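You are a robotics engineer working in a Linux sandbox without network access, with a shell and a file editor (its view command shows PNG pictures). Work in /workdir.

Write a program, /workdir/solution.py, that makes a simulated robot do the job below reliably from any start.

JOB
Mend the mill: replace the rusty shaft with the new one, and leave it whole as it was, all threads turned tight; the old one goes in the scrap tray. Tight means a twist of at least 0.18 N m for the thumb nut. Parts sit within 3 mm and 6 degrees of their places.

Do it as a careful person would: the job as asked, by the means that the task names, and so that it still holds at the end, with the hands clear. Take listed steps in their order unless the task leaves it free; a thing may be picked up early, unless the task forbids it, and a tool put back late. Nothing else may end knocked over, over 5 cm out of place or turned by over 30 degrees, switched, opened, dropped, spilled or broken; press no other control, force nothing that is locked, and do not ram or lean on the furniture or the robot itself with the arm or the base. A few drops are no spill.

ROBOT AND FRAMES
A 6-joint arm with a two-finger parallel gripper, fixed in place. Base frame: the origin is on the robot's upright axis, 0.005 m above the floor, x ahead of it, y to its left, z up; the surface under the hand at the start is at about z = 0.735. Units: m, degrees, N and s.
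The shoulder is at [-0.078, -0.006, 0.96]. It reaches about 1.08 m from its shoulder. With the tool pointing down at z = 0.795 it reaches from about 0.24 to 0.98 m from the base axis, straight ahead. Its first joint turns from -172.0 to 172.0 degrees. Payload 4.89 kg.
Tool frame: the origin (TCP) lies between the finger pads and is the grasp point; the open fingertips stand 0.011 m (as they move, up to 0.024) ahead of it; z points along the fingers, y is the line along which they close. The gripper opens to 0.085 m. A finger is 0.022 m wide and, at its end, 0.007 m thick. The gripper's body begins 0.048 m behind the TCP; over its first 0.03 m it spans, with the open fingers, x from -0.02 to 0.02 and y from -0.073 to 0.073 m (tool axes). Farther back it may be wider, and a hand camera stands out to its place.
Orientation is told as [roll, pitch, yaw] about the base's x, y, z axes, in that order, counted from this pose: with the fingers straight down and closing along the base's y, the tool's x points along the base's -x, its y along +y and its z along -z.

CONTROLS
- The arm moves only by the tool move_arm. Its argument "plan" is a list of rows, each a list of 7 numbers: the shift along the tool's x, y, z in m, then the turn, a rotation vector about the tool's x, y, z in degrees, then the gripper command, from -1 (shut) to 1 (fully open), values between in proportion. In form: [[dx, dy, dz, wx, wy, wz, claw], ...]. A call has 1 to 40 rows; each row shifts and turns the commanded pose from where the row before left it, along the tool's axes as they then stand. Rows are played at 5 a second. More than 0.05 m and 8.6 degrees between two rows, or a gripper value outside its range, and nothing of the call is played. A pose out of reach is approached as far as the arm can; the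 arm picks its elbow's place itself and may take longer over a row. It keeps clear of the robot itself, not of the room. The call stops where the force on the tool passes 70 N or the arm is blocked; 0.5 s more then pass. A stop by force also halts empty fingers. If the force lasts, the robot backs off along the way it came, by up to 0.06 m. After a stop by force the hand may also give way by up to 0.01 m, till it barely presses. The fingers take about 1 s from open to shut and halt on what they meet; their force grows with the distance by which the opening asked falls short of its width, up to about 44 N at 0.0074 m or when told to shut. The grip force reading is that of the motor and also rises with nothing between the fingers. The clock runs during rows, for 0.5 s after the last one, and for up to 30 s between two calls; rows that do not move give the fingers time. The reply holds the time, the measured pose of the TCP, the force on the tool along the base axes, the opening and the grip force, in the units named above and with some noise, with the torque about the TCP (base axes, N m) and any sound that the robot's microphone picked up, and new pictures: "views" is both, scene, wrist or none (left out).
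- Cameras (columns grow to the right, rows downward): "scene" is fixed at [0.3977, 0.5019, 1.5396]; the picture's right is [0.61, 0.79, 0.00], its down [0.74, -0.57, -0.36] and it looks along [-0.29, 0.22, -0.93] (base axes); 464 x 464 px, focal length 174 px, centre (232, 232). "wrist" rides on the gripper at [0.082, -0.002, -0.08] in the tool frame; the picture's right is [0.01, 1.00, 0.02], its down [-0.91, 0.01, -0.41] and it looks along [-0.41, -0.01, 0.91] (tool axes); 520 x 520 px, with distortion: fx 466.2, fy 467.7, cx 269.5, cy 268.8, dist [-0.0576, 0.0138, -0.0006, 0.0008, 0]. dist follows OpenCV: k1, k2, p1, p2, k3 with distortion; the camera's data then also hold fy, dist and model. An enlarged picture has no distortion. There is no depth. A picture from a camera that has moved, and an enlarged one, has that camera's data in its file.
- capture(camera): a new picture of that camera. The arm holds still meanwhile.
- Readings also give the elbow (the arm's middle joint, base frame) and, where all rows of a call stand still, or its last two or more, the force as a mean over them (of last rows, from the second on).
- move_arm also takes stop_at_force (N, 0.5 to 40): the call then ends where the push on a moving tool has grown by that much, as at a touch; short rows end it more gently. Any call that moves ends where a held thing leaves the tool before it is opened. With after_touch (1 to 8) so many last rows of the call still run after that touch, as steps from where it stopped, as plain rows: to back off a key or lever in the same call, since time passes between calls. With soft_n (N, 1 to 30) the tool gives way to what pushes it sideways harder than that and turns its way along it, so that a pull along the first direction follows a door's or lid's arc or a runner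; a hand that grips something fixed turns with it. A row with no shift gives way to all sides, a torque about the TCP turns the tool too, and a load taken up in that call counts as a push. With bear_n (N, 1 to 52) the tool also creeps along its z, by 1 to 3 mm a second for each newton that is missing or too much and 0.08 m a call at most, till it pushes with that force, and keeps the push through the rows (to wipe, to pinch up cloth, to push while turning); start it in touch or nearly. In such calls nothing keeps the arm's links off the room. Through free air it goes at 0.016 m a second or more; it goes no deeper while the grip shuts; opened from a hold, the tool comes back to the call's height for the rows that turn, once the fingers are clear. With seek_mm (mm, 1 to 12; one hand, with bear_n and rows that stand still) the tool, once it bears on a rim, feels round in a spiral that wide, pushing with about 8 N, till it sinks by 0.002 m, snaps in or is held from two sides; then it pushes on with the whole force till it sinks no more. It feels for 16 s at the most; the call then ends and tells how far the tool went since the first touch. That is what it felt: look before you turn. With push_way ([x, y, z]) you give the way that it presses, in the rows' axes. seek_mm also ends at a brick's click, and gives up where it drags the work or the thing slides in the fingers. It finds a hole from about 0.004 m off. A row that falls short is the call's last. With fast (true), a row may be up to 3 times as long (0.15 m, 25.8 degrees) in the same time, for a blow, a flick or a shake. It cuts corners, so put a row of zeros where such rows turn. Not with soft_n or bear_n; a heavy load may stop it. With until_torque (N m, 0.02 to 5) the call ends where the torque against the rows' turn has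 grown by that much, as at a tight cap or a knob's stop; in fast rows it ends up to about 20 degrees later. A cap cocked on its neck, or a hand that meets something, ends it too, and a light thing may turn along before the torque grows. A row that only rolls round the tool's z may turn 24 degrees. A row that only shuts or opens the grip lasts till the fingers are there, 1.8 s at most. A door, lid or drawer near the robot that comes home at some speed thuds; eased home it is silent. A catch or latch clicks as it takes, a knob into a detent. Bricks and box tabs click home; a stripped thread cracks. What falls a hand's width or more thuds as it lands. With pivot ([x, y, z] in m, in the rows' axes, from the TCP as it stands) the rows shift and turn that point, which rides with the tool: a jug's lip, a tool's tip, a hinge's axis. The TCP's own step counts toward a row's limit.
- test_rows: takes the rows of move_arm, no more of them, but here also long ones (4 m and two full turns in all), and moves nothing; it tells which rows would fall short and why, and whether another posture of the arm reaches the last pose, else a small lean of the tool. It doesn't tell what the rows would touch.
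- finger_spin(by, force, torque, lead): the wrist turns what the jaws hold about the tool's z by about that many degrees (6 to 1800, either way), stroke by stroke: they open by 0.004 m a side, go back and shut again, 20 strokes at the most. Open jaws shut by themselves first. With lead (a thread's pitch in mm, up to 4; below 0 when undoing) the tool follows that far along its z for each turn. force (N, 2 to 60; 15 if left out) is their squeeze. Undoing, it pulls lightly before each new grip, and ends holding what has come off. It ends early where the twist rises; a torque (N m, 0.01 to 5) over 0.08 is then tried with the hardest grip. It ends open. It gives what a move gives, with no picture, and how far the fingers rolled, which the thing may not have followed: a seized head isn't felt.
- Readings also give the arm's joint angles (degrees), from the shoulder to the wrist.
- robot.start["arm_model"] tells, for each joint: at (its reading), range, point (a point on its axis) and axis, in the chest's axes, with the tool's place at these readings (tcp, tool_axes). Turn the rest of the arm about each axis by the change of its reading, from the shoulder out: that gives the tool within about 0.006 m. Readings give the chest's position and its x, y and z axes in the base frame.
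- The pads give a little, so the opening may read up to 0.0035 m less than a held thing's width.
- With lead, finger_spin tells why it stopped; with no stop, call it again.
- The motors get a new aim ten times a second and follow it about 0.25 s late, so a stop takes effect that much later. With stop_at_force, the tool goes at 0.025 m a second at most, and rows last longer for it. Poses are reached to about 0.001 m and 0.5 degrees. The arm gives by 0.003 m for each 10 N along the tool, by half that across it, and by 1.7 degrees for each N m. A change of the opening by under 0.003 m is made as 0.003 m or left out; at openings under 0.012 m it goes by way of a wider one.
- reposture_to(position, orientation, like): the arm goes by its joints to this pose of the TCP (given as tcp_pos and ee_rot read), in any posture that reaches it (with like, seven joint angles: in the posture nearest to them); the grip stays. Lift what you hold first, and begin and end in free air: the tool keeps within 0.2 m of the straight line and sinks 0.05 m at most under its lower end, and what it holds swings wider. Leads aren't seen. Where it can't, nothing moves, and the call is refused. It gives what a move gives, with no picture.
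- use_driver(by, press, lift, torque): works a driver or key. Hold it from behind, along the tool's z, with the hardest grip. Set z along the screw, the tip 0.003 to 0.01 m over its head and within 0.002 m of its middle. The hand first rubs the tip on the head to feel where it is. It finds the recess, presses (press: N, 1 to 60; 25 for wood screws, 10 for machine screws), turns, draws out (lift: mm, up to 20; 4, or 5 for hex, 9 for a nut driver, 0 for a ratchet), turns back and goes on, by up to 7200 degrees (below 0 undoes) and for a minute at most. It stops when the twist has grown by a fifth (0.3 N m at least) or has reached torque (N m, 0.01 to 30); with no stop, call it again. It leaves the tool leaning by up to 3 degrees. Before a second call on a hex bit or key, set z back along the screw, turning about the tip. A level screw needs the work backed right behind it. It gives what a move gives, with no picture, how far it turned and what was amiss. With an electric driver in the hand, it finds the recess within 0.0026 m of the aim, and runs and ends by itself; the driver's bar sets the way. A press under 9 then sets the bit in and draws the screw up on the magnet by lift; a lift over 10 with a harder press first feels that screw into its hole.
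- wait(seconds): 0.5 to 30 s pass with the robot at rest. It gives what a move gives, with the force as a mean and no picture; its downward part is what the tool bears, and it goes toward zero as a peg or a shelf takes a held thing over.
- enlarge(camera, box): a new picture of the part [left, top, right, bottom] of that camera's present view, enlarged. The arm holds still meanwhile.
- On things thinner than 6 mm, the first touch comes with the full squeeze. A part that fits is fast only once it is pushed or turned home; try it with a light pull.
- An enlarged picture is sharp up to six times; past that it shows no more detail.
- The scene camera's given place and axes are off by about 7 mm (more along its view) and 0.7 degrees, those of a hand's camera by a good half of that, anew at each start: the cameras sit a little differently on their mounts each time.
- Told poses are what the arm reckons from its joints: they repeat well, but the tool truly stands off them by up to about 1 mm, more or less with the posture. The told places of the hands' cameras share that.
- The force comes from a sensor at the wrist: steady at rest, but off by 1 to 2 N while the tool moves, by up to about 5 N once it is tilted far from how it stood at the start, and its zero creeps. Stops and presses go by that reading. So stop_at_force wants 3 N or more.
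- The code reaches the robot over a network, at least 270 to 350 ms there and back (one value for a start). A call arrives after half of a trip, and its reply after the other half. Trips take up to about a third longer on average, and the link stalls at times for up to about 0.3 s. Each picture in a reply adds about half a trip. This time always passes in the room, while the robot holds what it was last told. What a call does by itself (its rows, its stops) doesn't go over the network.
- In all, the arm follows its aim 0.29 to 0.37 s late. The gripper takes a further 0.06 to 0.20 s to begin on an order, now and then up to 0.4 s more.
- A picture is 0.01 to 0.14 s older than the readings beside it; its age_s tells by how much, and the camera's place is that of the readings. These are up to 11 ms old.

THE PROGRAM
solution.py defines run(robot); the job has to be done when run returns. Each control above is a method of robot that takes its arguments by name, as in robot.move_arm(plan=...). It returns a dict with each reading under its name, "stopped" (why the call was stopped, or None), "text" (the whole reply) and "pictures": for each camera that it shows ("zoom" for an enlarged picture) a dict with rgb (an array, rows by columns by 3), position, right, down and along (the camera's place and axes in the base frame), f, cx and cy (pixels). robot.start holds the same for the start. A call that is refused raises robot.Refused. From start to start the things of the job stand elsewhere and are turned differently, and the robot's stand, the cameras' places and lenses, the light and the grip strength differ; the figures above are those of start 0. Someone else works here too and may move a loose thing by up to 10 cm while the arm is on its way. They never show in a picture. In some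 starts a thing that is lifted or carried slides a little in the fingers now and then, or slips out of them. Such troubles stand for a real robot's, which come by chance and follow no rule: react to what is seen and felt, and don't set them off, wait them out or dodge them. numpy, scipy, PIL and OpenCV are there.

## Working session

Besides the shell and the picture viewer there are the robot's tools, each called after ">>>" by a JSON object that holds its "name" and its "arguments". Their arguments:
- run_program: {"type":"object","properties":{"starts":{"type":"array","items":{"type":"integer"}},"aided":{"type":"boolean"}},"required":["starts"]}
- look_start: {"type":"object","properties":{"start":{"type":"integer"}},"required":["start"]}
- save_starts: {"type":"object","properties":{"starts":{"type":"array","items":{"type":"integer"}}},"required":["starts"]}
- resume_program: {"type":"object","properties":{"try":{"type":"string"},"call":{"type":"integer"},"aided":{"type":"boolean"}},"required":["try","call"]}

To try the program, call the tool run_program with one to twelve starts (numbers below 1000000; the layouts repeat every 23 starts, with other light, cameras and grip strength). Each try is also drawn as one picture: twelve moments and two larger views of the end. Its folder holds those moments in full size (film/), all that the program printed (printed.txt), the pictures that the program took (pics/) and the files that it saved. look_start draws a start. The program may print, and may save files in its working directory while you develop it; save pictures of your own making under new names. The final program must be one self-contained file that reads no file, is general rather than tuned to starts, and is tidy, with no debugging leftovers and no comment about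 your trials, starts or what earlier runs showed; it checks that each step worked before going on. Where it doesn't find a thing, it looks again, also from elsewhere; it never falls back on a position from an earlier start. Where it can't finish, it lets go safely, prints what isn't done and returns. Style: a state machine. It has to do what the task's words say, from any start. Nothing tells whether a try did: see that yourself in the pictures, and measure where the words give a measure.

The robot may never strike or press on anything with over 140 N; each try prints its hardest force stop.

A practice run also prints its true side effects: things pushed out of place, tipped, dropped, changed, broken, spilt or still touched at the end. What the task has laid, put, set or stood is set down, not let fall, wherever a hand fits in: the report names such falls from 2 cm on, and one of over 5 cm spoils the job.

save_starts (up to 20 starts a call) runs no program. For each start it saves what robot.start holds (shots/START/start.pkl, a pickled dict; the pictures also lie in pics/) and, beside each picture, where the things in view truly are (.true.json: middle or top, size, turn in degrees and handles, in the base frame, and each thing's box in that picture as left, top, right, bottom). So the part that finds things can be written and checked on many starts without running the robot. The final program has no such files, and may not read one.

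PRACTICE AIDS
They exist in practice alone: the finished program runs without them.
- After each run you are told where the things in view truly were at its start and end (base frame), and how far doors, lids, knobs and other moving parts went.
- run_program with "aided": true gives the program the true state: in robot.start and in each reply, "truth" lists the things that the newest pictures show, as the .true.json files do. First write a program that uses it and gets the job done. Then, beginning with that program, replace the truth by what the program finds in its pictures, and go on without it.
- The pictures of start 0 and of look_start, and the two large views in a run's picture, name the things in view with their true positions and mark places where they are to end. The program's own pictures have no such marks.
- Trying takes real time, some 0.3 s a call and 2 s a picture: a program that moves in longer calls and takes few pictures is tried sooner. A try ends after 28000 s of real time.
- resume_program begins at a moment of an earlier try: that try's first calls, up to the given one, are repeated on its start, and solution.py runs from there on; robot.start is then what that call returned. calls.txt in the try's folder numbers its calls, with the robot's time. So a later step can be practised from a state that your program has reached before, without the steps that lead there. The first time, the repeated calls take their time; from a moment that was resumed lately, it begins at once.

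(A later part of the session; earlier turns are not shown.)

```bash
cd /workdir && cat src/80_job.py
```

```text
# --------------------------------------------------------------------------------------- job

TABLE_GUESS = 0.735   # the table's rough height (m)
PITCH = 0.88          # the studs' thread (mm)
THREAD = 0.005        # how far over its seat a nut takes the thread (m)
STROKE = 330.0        # how far the wrist turns a nut in one grip (degrees)
SNUG = 0.11           # the twist at which a nut has met the bar (N m)
TIGHT = 0.28          # the twist that the nuts are done up to (N m)


class State(Enum):
    FIND_MILL = auto()
    SURVEY = auto()
    CHOOSE = auto()
    LOCATE = auto()
    GRASP = auto()
    MAKE_ROOM = auto()
    PUSH = auto()
    UNSCREW = auto()
    LIFT = auto()
    PARK = auto()
    SCRAP = auto()
    SEAT = auto()
    PRESS = auto()
    SCREW = auto()
    TIGHTEN = auto()
    INSPECT = auto()
    RECOVER = auto()
    GIVE_UP = auto()
    WITHDRAW = auto()
    DONE = auto()


DESTINATION = {State.PARK: Place.TABLE, State.SCRAP: Place.TRAY, State.SEAT: Place.MILL}


class Hopeless(Exception):
    """The job can't be finished."""


class Job:
    """The state machine. Each state is the method of its name and returns the next state."""

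    def __init__(self, robot):
        self.robot, self.arm = robot, Arm(robot)
        self.bench = None
        self.views = []           # of the table, before anything was moved
        self.part = None          # the part being worked on
        self.goal = None          # the state that takes it where it is to go
        self.hold = None          # the grasp on it
        self.grip = None          # its pose in the tool frame while it is held
        self.target = None        # where it enters the mill
        self.threaded = set()     # the nuts that are on their threads
        self.tight = False        # whether they have been done up
        self.pressed = False      # whether the crank has been felt to be home
        self.buried = False       # whether a stray part has to be uncovered
        self.shunned = []         # poses of the hand, or of parts, that have not worked out
        self.tries = Counter()

    def run(self):
        state = State.FIND_MILL
        state = restore(self, state)  #DEV
        while state is not State.DONE:
            log(state.name, self.part.name if self.part else "", "t", self.arm.reply["time_s"], "call", self.robot.calls); checkpoint(self, state)  #DEV
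            try:
                state = getattr(self, state.name.lower())()
            except (Trouble, Hopeless, self.robot.Refused) as trouble:
                print(f"{state.name.lower()}: {trouble}")
                log("!! TROUBLE", repr(trouble))  #DEV
                if state in (State.GIVE_UP, State.WITHDRAW):
                    state = State.WITHDRAW if state is State.GIVE_UP else State.DONE
                elif isinstance(trouble, Hopeless) or not self.bench:
                    state = State.GIVE_UP
                else:
                    state = State.RECOVER

    def attempt(self, what, limit):
        self.tries[what] += 1
        if self.tries[what] > limit:
            raise Hopeless(f"could not {what}")

    # finding the mill and what lies about it

    def find_mill(self):
        """Sweeps the camera over the table, and faces each green patch that may be the mill."""
        arm = self.arm
        first = arm.polar(arm.pose)[0]
        for bearing in sorted(range(-100, 101, 25), key=lambda angle: abs(angle - first)):
            spots = self.green_spots(self.sweep_to(bearing, 8))
            if spots:
                distance = np.hypot(*(spots[0] - arm.shoulder)[:2])
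                lean = np.degrees(np.arctan2(distance - 0.47, 0.4)) - 24
                guess = self.spot_mill(self.sweep_to(np.clip(arm.bearing(spots[0]), -100, 100), lean))
                if guess is not None and self.measure_mill(guess):
                    self.threaded = set(self.nuts())
                    return State.SURVEY
        raise Hopeless("the mill is nowhere to be seen")

    def sweep_to(self, bearing, lean):
        above_base = shift(*self.arm.shoulder[:2], TABLE_GUESS + 0.4)
        return self.swing_to(above_base @ turn(z=bearing) @ shift(0.55) @ down(0, lean))

    def swing_to(self, pose):
        for step in self.arm.arc(pose)[1:]:
            self.arm.line(self.arm.within_reach(step), 0.048)
        self.views.append(self.arm.jaws(self.arm.OPEN).glance())
        return self.views[-1]

    def green_spots(self, view):
        centre = np.append(self.arm.shoulder[:2], TABLE_GUESS + 0.074)
        return list(itertools.islice(blobs([view], green, 0.13, centre, 1.05, [], surround=2), 3))

    def spot_mill(self, view):
        """The mill's rough pose, found by its green plate, or None."""
        poses = [scaled(shift(*spot[:2], TABLE_GUESS) @ turn(z=yaw), MM)
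                 for spot in self.green_spots(view) for yaw in range(0, 180, 5)]
        found = []
        for pose, flip in itertools.product(best_shifts([view], FRAME, poses, [], 0.045, 5), (0, 180)):
            start = scaled(pose, 1 / MM) @ turn(z=flip)
            x, _ = fit([view], lambda x, _: whole_mill(scaled(start @ nudge(x), MM * (1 + x[6]))),
                       [0.01, 0.01, 0.005, 0, 0, 4, 0.04], blur=(8, 6, 4, 3, 2, 2))
            bodies = whole_mill(scaled(start @ nudge(x), MM * (1 + x[6])))
            found.append((sum(odds([view], *body, bodies)[0] for body in bodies), start @ nudge(x)))
        score, pose = max(found, key=lambda item: item[0], default=(0, None))
        log("   mill odds", round(score))  #DEV
        return pose if score > 100 else None

    def measure_mill(self, guess):
        """Fits the mill's pose and size and the camera's mount to views from several sides."""
        arm, heart = self.arm, guess[:3, 3] + 0.12 * UP
        bearing = arm.bearing(heart)
        for distance, swing, lean in ((0.26, -75, 0), (0.27, 0, 35), (0.24, 0, 0), (0.26, 75, 0)):
            self.swing_to(shift(z=0.02 * (lean > 0)) @ arm.viewpoint(heart, distance, bearing + swing, lean))
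        for side in (0.12, -0.16):
            target = guess[:3, 3] + apply(turn(z=bearing), [-0.1, side, 0])
            self.swing_to(arm.viewpoint(target, 0.5, arm.bearing(target), 0))

        def model(x, view):
            view.remount(nudge(x[7:]))
            return whole_mill(scaled(guess @ nudge(x), MM * (1 + x[6])))

        views, found = self.views[-7:], []
        spread = np.array([0.02, 0.02, 0.02, 0, 0, 3, 0.04, 0.005, 0.004, 0.008, 0.6, 0.6, 0.6])
        ray = (heart - views[0].eye) @ guess[:3, :3]
        for height in (-0.012, 0.004, 0.02):
            x = np.append(ray * height / ray[2], np.zeros(10))
            x, _ = fit(views, model, np.append(spread[:6], spread[6:] / 5), blur=(16, 12, 9, 7), start=x)
            found.append(fit(views, model, spread, blur=(6, 5, 4, 3, 2, 1.5, 1), start=x))
        x, support = fit(views, lambda x, view: model(x, view) + view.hand(), spread,
                         blur=(1.5, 1, 1), start=max(found, key=lambda item: item[1])[0])
        log("   mill", round(support, 2), (guess @ nudge(x))[:3, 3], heading((guess @ nudge(x))[:, 0]), "k", x[6], "mount", x[7:10] * 1000, x[10:], "moved", x[:3] * 1000)  #DEV
        if support < 0.53:
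            return False
        arm.mount = nudge(x[7:])
        for view in self.views:
            view.remount(arm.mount)
        self.bench = Bench(arm, guess @ nudge(x), MM * (1 + x[6]))
        return True

    def survey(self):
        bench, shaft = self.bench, self.bench.new_shaft
        if not (bench.find_tray(self.views, 0.6) or bench.hunt_tray()):
            raise Hopeless("the scrap tray is nowhere to be seen")
        bench.find_block(self.views)
        for score, pose in bench.search_table(shaft, self.views, 0.4)[:1]:
            if score > 150:
                shaft.pose, shaft.place = pose, Place.TABLE
        if shaft.place is Place.UNKNOWN and not bench.hunt(shaft):
            raise Hopeless("the new shaft is nowhere to be seen")
        return State.CHOOSE

    # the order of work

    def nuts(self):
        return [part for part in self.bench.parts if part.kind is NUT_KIND]

    def stack(self):
        """The parts of the mended mill, from the bottom up."""
        return [self.bench.new_shaft, *self.bench.parts[1:]]

    def strays(self):
        return [part for part in self.bench.parts if part.place in (Place.ASTRAY, Place.UNKNOWN)]

    def choose(self):
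        """Picks the next part and where it goes. Parts over a stray one come off first."""
        rusty = self.bench.parts[0]
        seated = [part for part in [rusty, *self.stack()] if part.place is Place.MILL]
        missing = [part for part in self.stack() if part.place is not Place.MILL]
        if self.buried:
            self.buried = False
            self.part, self.goal = seated[-1], State.PARK
        elif self.strays():
            self.part = self.strays()[-1]
            its_turn = rusty.place is Place.TRAY and self.part is missing[0]
            self.goal = State.SEAT if its_turn else State.PARK
        elif rusty.place is not Place.TRAY:
            self.part, self.goal = seated[-1] if rusty in seated else rusty, State.PARK
        elif len(self.threaded) == 2 and not self.tight:
            return State.TIGHTEN
        elif missing:
            self.part, self.goal = missing[0], State.SEAT
        else:
            return State.INSPECT if self.pressed else State.PRESS
        if self.part is rusty:
            self.goal = State.SCRAP
        return State.LOCATE

    def dig_out(self, complaint):
        """A part near the mill that can't be seen or reached may lie under others in it."""
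        if self.bench.parts[1].place is not Place.MILL or apart(self.part.pose, self.bench.mill) > 0.2:
            raise Hopeless(complaint)
        print(complaint)
        self.buried = True
        return State.CHOOSE

    def locate(self):
        """With the hand still empty, looks at where the part is to go and at the part."""
        bench, part = self.bench, self.part
        self.attempt(f"pick up the {part.name}", 14)
        if self.goal is State.SCRAP and not bench.hunt_tray():
            raise Hopeless("the scrap tray is nowhere to be seen")
        if part.place is not Place.MILL:
            if not (part.place in LOOSE and bench.confirm(part) or bench.hunt(part)):
                return self.dig_out(f"the {part.name} is nowhere to be seen")
            if self.goal is State.SCRAP and bench.in_tray(part):
                part.place = Place.TRAY
            elif part.misfit(part.pose) < 1 and part.kind is not NUT_KIND:
                part.place = Place.MILL
            if part.place is DESTINATION[self.goal]:
                return State.CHOOSE
        if part.kind in ON_SHAFT and part.over_seat(part.pose):
            self.goal = State.PARK
        if self.goal is State.SEAT:
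            self.target = self.way_in(part)
        return State.GRASP

    def way_in(self, part):
        """The part's seat, moved over to the shaft's square end if the part is threaded on that."""
        bench, shaft = self.bench, self.bench.new_shaft
        if part.kind not in ON_SHAFT:
            return part.seat
        end = Thing("square end", Kind(SQUARE_END), shaft.size, shaft.seat, Place.MILL)
        views, bodies = [], bench.bodies(shaft)
        for swing in (-35, 35):
            bench.view(end.middle(), 0.17, swing, 5)
            views.append(self.arm.zoom(end.middle(), 0.04))
        poses = [end.body(shaft.seat @ turn(z=yaw))[1] for yaw in range(-45, 45, 5)]
        start = scaled(best_shifts(views, SQUARE_END, poses, bodies, 0.0036, 1)[0], 1 / end.size)
        x, support = fit(views, lambda x, _: [end.body(start @ nudge(x))],
                         [0.001, 0.001, 0.0005, 0, 0, 4], bodies, (3, 2, 2, 1.5))
        off = inv(shaft.seat) @ start @ nudge(x)
        log("   square", round(support, 2), off[:3, 3] * 1000, heading(off[:, 0])); truth(self, shaft, start @ nudge(x)); show(views, [end.body(start @ nudge(x))], "square")  #DEV
        if support < 0.35:
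            raise Trouble("the shaft's end is not where it should be")
        twist = wrap(heading(off[:, 0]), 90) if part.kind is CRANK_KIND else 0
        return at(bench.mill, part.seat[:3, 3]) @ shift(*off[:2, 3]) @ turn(z=twist)

    # taking a part

    def plan_grasp(self, part, pose, holds):
        """The easiest of the holds on a part: its cost, the hold, and the pose as the hold has it.

        A round part can be taken from any side, but is kept the way round it was where that is easy.
        """
        bench, kind, options = self.bench, part.kind, []
        loose = bench.bodies(part, LOOSE)
        bodies = loose if part.over_seat(pose) else bench.bodies(part)
        spins = [0] if kind.period else range(0, 360, 15)
        if not kind.period and part.over_seat(pose):
            pose, spins = pose @ turn(z=-heading((inv(part.seat) @ pose)[:, 0])), [0]
        elif not kind.period and 5 < tilt(pose) < 175:
            pose = pose @ turn(z=heading(pose[2, :2]))
        for rank, hold in enumerate(holds):
            tool, gap = hold.tool(part.size), hold.gap * MM
            cost = 0.4 * rank
            if hold not in kind.grasps:
                cost += 25 if hold.tip and self.goal is not State.SCRAP else 5
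            elif self.goal is State.SEAT and part is self.part:
                cost += bench.strain(self.target @ tool, gap, loose)
            for spin in spins:
                taken = pose @ turn(z=spin)
                turned = spin != 0 and part is not bench.new_shaft
                hand = taken @ tool
                failed = sum(apart(hand, bad) < 0.015 and np.linalg.norm(rotvec(inv(hand) @ bad)) < angle
                             for bad in self.shunned for angle in (8, 40))
                extra = bench.strain(hand, gap, bodies) + 1.5 * turned + 10 * abs(hand[2, 1]) + 2 * failed
                options.append((cost + extra, hold, taken))
        return min(options, key=lambda option: option[0])

    def make_room(self):
        """Frees a part that the hand can't get at: of its neighbour, of the mill, or by a push."""
        bench, part = self.bench, self.part
        self.attempt(f"get the hand to the {part.name}", 8)
        self.tries[part, "bump"] = 0
        space = part.skin()
        if part.over_seat(part.pose):
            space = apply(part.seat @ part.kind.grasps[0].tool(part.size), hand_points(0.0))
        near = [(-gap_to(space, [other.body()]).min(), other) for other in self.stack()
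                if other is not part and other.place in LOOSE]
        for closeness, other in best_first(near)[:1]:
            if closeness > -0.04 and not bench.confirm(other):
                bench.hunt(other)
                return State.CHOOSE
            if closeness > -0.04 and self.plan_grasp(other, other.pose, other.kind.holds)[0] < 10:
                self.part, self.goal = other, State.PARK
                self.shunned.append(other.pose)
< truncated lines 307-440 >
... in views:
            room = np.minimum(room, bench.bare([view], bodies, False)[1])
        front = 2 * part.seat[:3, 3] - centre - apply(turn(z=arm.bearing(centre)), [0.14, 0, 0])
        spots = grid[::3, ::3][room[::3, ::3] > 0.04]
        ways = np.linspace(centre, spots, 12)[:-1] + 0.005 * UP
        passing = gap_to(ways.reshape(-1, 3), bench.bodies(part, LOOSE)).reshape(11, -1).min(axis=0)
        spots = spots[np.argsort(np.linalg.norm((spots - front) @ bench.mill[:3, :2] * [1, 1.5], axis=1)
                                 + 0.1 * (passing < 0.05))]
        yaw = arm.bearing(front) + 30 if hold in part.kind.righting else heading(arm.pose[:, 1]) - 90
        next_holds = part.kind.grasps + [other for other in part.kind.righting if not other.tip]
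        for margin, spot in itertools.product((0.04, 0.02), spots):
            pose = part.resting(turn(z=yaw) @ turn(y=hold.tip) @ turn(z=-hold.yaw), spot)
            skin, tool = part.skin(pose), pose @ inv(self.grip)
            cells = np.round((skin - grid[0, 0])[:, :2] / bench.CELL).astype(int).clip(0, len(room) - 1)
            if (room[cells[:, 0], cells[:, 1]].min() > 0.75 * margin and gap_to(skin, bodies).min() > margin
                    and bench.can_go_down(tool) and all(apart(tool, bad) > 0.05 for bad in self.shunned)
                    and gap_to(apply(tool, hand_points(hold.gap * MM)), bodies).min() > 0.6 * margin
                    and not (abs(hold.tip) > 60 and self.plan_grasp(part, pose, next_holds)[0] > 10)):
                yield pose

    def park(self):
        """Carries the part over a bare spot, sees that it is still bare, and sets the part down."""
        part, views, last = self.part, [], None
        for _ in range(4):
            pose = next(self.parking(part, views), last)
            if pose is None:
                raise Hopeless(f"there is no room to put the {part.name} down")
            log("   spot", pose[:3, 3])  #DEV
            if last is not None and apart(pose, last) < 0.04:
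                break
            views, last = views + [self.carry(pose)], pose
        self.set_down(pose, Place.TABLE if tilt(pose) < 5 else Place.ASTRAY)
        return State.CHOOSE

    def bed_in_tray(self):
        """How the held shaft can best be laid in the tray."""
        bench, shaft, tray = self.bench, self.part, self.bench.tray
        options = []
        for askew, end, side in itertools.product((0, 12, -12), (0, 180), (1, -1)):
            lying = turn(y=side * shaft.kind.rests[0][1]) @ turn(z=-self.hold.yaw)
            pose = shaft.resting(turn(z=heading(tray.pose[:, 0]) + askew + end) @ lying,
                                 tray.pose[:3, 3] + 0.003 * UP)
            tool = shift(z=0.008) @ pose @ inv(self.grip)
            cost = bench.strain(tool, self.hold.gap * MM, bench.bodies(tray)) + abs(askew) / 30
            options.append((cost, pose))
        cost, pose = min(options, key=lambda option: option[0])
        if np.isinf(cost):
            raise Hopeless("the hand can't get at the scrap tray")
        return pose

    def scrap(self):
        """Carries the shaft over the tray, sees that the tray is still there, and lays the shaft in."""
        bench, bed = self.bench, self.bed_in_tray()
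        self.attempt("lay the rusty shaft in the tray", 6)
        view = self.carry(bed)
        log("   tray belief", round(bench.belief(bench.tray, bench.tray.pose, [view]))); show([view], [bench.tray.body()], "traycheck")  #DEV
        if bench.belief(bench.tray, bench.tray.pose, [view]) < -15:
            return State.PARK
        self.set_down(bed, Place.ASTRAY)
        self.check_scrap()
        return State.CHOOSE

    def check_scrap(self):
        """Looks whether the rusty shaft lies in the tray."""
        bench, shaft = self.bench, self.bench.parts[0]
        shaft.place = Place.ASTRAY
        views = bench.look_closely(shaft, shaft.pose)
        if bench.follow_tray(views) and bench.confirm(shaft, views) and bench.in_tray(shaft):
            shaft.place = Place.TRAY
        return shaft.place is Place.TRAY

    def push_to(self, pose, slack):
        """Feels the held part down to a pose, seeking its hole where it catches."""
        arm = self.arm
        goal = (pose @ inv(self.grip))[2, 3]
        for reach in (3, 3, 5, None):
            if not arm.lower(goal - 0.003) or arm.pose[2, 3] < goal + slack:
                log("   down", round((arm.pose[2, 3] - goal) * 1000, 1))  #DEV
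                return True
            log("   CAUGHT", round((arm.pose[2, 3] - goal) * 1000, 1))  #DEV
            if reach is None or self.part.kind is HOPPER_KIND:
                return False
            arm.pause(3).play(bear_n=6, seek_mm=reach)
            log("   seek", arm.reply.get("the tool went since the first touch"), arm.reply["time_s"])  #DEV
            arm.aim = arm.pose
            arm.rise(0.002).pause(1).play()
            arm.aim = arm.pose

    def seat(self):
        arm, bench, part, target = self.arm, self.bench, self.part, self.target
        self.attempt(f"seat the {part.name}", 9)
        self.pressed = False
        entry, slack = part.kind.entry * part.size, min(0.006, part.kind.catch * part.size / 2)
        self.carry(target)
        self.descend(target, entry + 0.012)
        self.steer(shift(z=entry + 0.005) @ target).pause().play()
        arm.trim()
        if part.kind is BAR_KIND:
            seated = self.push_to(shift(z=entry - 0.007) @ target, 0.002)
            if seated:
                self.steer(shift(z=entry - 0.01) @ part.seat).pause().play()
                seated = self.push_to(part.seat, slack)
        else:
            seated = self.push_to(shift(z=THREAD * (part.kind is NUT_KIND)) @ target, slack)
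        if not seated:
            arm.rise(entry, 0.005).play()
            return State.SEAT if self.tries[f"seat the {part.name}"] % 3 else State.PARK
        if part.kind is NUT_KIND:
            return State.SCREW
        if part.kind is CRANK_KIND:
            self.steer(at(bench.mill, (arm.pose @ self.grip)[:3, 3])).pause().play()
        view = self.release(Place.ASTRAY)
        if bench.sits_right(part, [view]) or bench.sits_right(part, bench.look_closely(part, part.seat)):
            part.pose, part.place = part.seat, Place.MILL
        return State.CHOOSE

    def press(self):
        """Presses the crank's hub home with the fingertips. One that stays high comes off again."""
        arm, bench, crank = self.arm, self.bench, self.bench.parts[-1]
        tools = [at(bench.mill, crank.seat[:3, 3]) @ hold.tool(crank.size) for hold in HUB_PRESSES]
        tool = min(tools, key=lambda pose: abs(arm.polar(pose)[2]))
        bench.travel(shift(z=0.015) @ tool, jaws=HUB_PRESSES[0].gap * MM).pause().play()
        arm.trim()
        self.pressed = any(arm.lower(tool[2, 3] - 0.004, force) and arm.pose[2, 3] < tool[2, 3] + 0.0014
                           for force in (4, 10))
        high = arm.pose[2, 3] - tool[2, 3]
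        log("   pressed", self.pressed, round(high * 1000, 1))  #DEV
        arm.rise(0.009, 0.003).rise(0.02).play()
        if self.pressed:
            return State.CHOOSE
        self.attempt("press the crank home", 2)
        self.part, self.goal, crank.pose = crank, State.PARK, shift(z=max(0.0, high)) @ crank.seat
        return State.GRASP

    # the nuts

    def nut_tool(self, nut, height):
        """The tool's pose for turning a nut that stands at a height over its seat."""
        return shift(z=height) @ nut.seat @ NUT_KIND.grasps[0].tool(nut.size)

    def regrip_nut(self, wrist):
        """Opens, rolls the wrist to an angle and shuts on the nut again."""
        arm, hold = self.arm, NUT_KIND.grasps[0]
        arm.jaws(hold.gap * MM).roll(wrist - arm.wrist).pause().jaws(0).play()
        if abs(arm.width - hold.width * self.bench.size) > 0.003:
            raise Trouble("there is no nut between the fingers")

    def turn_nut(self, angle, **stop):
        """Turns the nut by one stroke of the wrist; tells whether its twist stopped that."""
        self.regrip_nut(-angle / 2)
        return self.arm.roll(angle, PITCH * MM * angle / 360).play(**stop)

    def on_thread(self):
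        """Pulls lightly on the gripped nut; tells whether its thread holds it."""
        arm = self.arm
        arm.pause(3).play()
        z, force = arm.pose[2, 3], arm.reply["mean force"][2]
        arm.rise(0.004, 0.002).pause(4).play()
        risen, pull = arm.pose[2, 3] - z, force - arm.reply["mean force"][2]
        log("   pull", round(risen * 1000, 1), round(pull, 1), force, "err", round((z - arm.aim[2, 3] + .004) * 1000, 1))  #DEV
        arm.rise(-0.004).play()
        return pull > 3 and risen < 0.003

    def unscrew(self):
        arm, nut = self.arm, self.part
        self.tight = False
        for stroke in range(12):
            self.turn_nut(-STROKE)
            if stroke >= 3 and not self.on_thread():
                self.threaded.discard(nut)
                nut.pose = shift(z=THREAD) @ nut.seat
                arm.jaws(self.hold.gap * MM).line(at(arm.aim, self.nut_tool(nut, THREAD)[:3, 3]))
                self.regrip_nut(0)
                nut.pose = at(arm.pose @ inv(self.hold.tool(nut.size)), nut.pose[:3, 3])
                return State.LIFT
        raise Trouble(f"the {nut.name} does not come off")

    def screw(self):
        """Starts the nut on its thread and runs it down to a little short of the bar."""
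        arm, nut = self.arm, self.part
        nut.pose, nut.place, arm.held_width = shift(z=THREAD) @ nut.seat, Place.ASTRAY, None
        arm.jaws(self.hold.gap * MM).line(self.nut_tool(nut, THREAD)).pause().play()
        arm.trim()
        self.regrip_nut(-75)
        arm.roll(150, 0.001).play()
        for _ in range(5):
            stopped = self.turn_nut(STROKE, until_torque=SNUG)
            log("   run", stopped, arm.reply["torque"], arm.reply["wrist_force"], arm.pose[2, 3])  #DEV
            if stopped:
                break
        if not self.on_thread():
            raise Trouble(f"the {nut.name} has not taken its thread")
        self.threaded.add(nut)
        nut.pose, nut.place = nut.seat, Place.MILL
        self.leave_nut()
        return State.CHOOSE

    def nut_gap(self, nut):
        """How far a nut is seen to stand over its seat."""
        bench, middle = self.bench, nut.middle(nut.seat)
        bench.view(middle, 0.2, 0, 30)
        view = self.arm.zoom(middle, 0.05)
        seen = bench.refine(nut, shift(z=0.001) @ nut.seat, [view], (1e-4, 1e-4, 0.002, 0, 0, 0),
                            blur=(5, 3, 2, 1.5))
        log("   gap", nut.name, round((seen[2, 3] - nut.seat[2, 3]) * 1000, 2)); truth(self, nut, seen); show([view], [nut.body(seen)], "gap")  #DEV
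        return seen[2, 3] - nut.seat[2, 3]

    def to_nut(self, nut):
        arm, tool = self.arm, self.nut_tool(nut, 0.0005)
        self.bench.travel(shift(z=0.015) @ tool, jaws=NUT_KIND.grasps[0].gap * MM).pause().play()
        arm.trim()
        if arm.lower(tool[2, 3], 5.0, 0.004) and arm.pose[2, 3] > tool[2, 3] + 0.002:
            raise Trouble(f"the fingers met something on their way to the {nut.name}")

    def leave_nut(self):
        self.arm.jaws(NUT_KIND.grasps[0].gap * MM).pause(1).rise(0.02).roll(-self.arm.wrist).play()

    def tighten(self):
        """Brings the nuts down in turn, so that the bar stays level, until neither gives."""
        arm, nuts = self.arm, self.nuts()
        self.attempt("tighten the nuts", 4)
        lead = (self.nut_gap(nuts[0]) - self.nut_gap(nuts[1])) / (PITCH * MM) * 360
        angle, firm, snug = min(abs(lead) + 70, STROKE), 0, False
        for nut in (nuts if lead > 0 else nuts[::-1]) * 12:
            self.to_nut(nut)
            if snug:
                firm = firm + 1 if arm.spin(100, PITCH, TIGHT) else 0
            else:
                snug = self.turn_nut(angle, until_torque=SNUG)
                log("   snug", nut.name, snug, round(arm.wrist + angle / 2), arm.reply["torque"], arm.reply["wrist_force"])  #DEV
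                angle = 140
            self.leave_nut()
            if firm == 4:
                self.tight = True
                return State.CHOOSE
        raise Trouble("the nuts do not come tight")

    # ending

    def inspect(self):
        """Looks the mill and the tray over once more."""
        bench, crank = self.bench, self.bench.parts[-1]
        self.attempt("get everything to stay in its place", 3)
        views = [bench.view(bench.mill[:3, 3] + 0.13 * UP, 0.25, swing, 20) for swing in (-45, 0, 45)]
        askew = [part for part in bench.parts[2:] if not bench.sits_right(part, views)]
        if askew == [crank]:
            crank.place = Place.ASTRAY
            return State.CHOOSE
        if not self.check_scrap():
            return State.CHOOSE
        for part in askew:
            print(f"Not done: the {part.name} does not look to be in its place.")
        if not askew:
            print("The mill is mended and the rusty shaft lies in the scrap tray.")
        return State.WITHDRAW

    def recover(self):
        """Backs off. A part still held is put down; a lost one will be looked for."""
        arm, part = self.arm, self.part
        self.attempt("get over its troubles", 25)
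        arm.halt()
        if arm.held_width:
            self.shunned.append(arm.pose)
            arm.line(arm.within_reach(shift(z=0.03) @ arm.aim), 0.005).play(stop_at_force=25)
            return State.SCRAP if self.goal is State.SCRAP else State.PARK
        if part and part.place is Place.HAND:
            part.pose, part.place = between(part.pose, arm.pose @ self.grip, 0.7), Place.UNKNOWN
            fallen(self)  #DEV
        elif arm.claw == -1:
            arm.jaws(arm.width + 0.008).pause(1)
        arm.line(arm.within_reach(shift(z=0.04) @ arm.aim), 0.01).play()
        return State.CHOOSE

    def give_up(self):
        """Sets down what is held, and says what is left undone."""
        bench, self.arm.rows = self.bench, []
        undone = ["the mill was not found"] if not bench else [
            f"the {part.name} is not in the mill" for part in self.stack() if part.place is not Place.MILL]
        if bench and bench.parts[0].place is not Place.TRAY:
            undone.append("the rusty shaft is not in the scrap tray")
        if bench and not self.tight:
            undone.append("the nuts have not been tightened")
        print("Not done: " + "; ".join(undone or ["the last check"]) + ".")
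        if self.arm.held_width:
            self.park()
        return State.WITHDRAW

    def withdraw(self):
        arm = self.arm
        arm.halt()
        if arm.held_width:
            arm.lower(self.bench.table)
            self.release(Place.ASTRAY)
        elif arm.claw == -1:
            arm.jaws(arm.width + 0.008)
        arm.rise(max(0.0, TABLE_GUESS + 0.33 - arm.aim[2, 3]), 0.02).pause().play()
        return State.DONE


def run(robot):
    robot = Spy(robot)  #DEV
    Job(robot).run()
```

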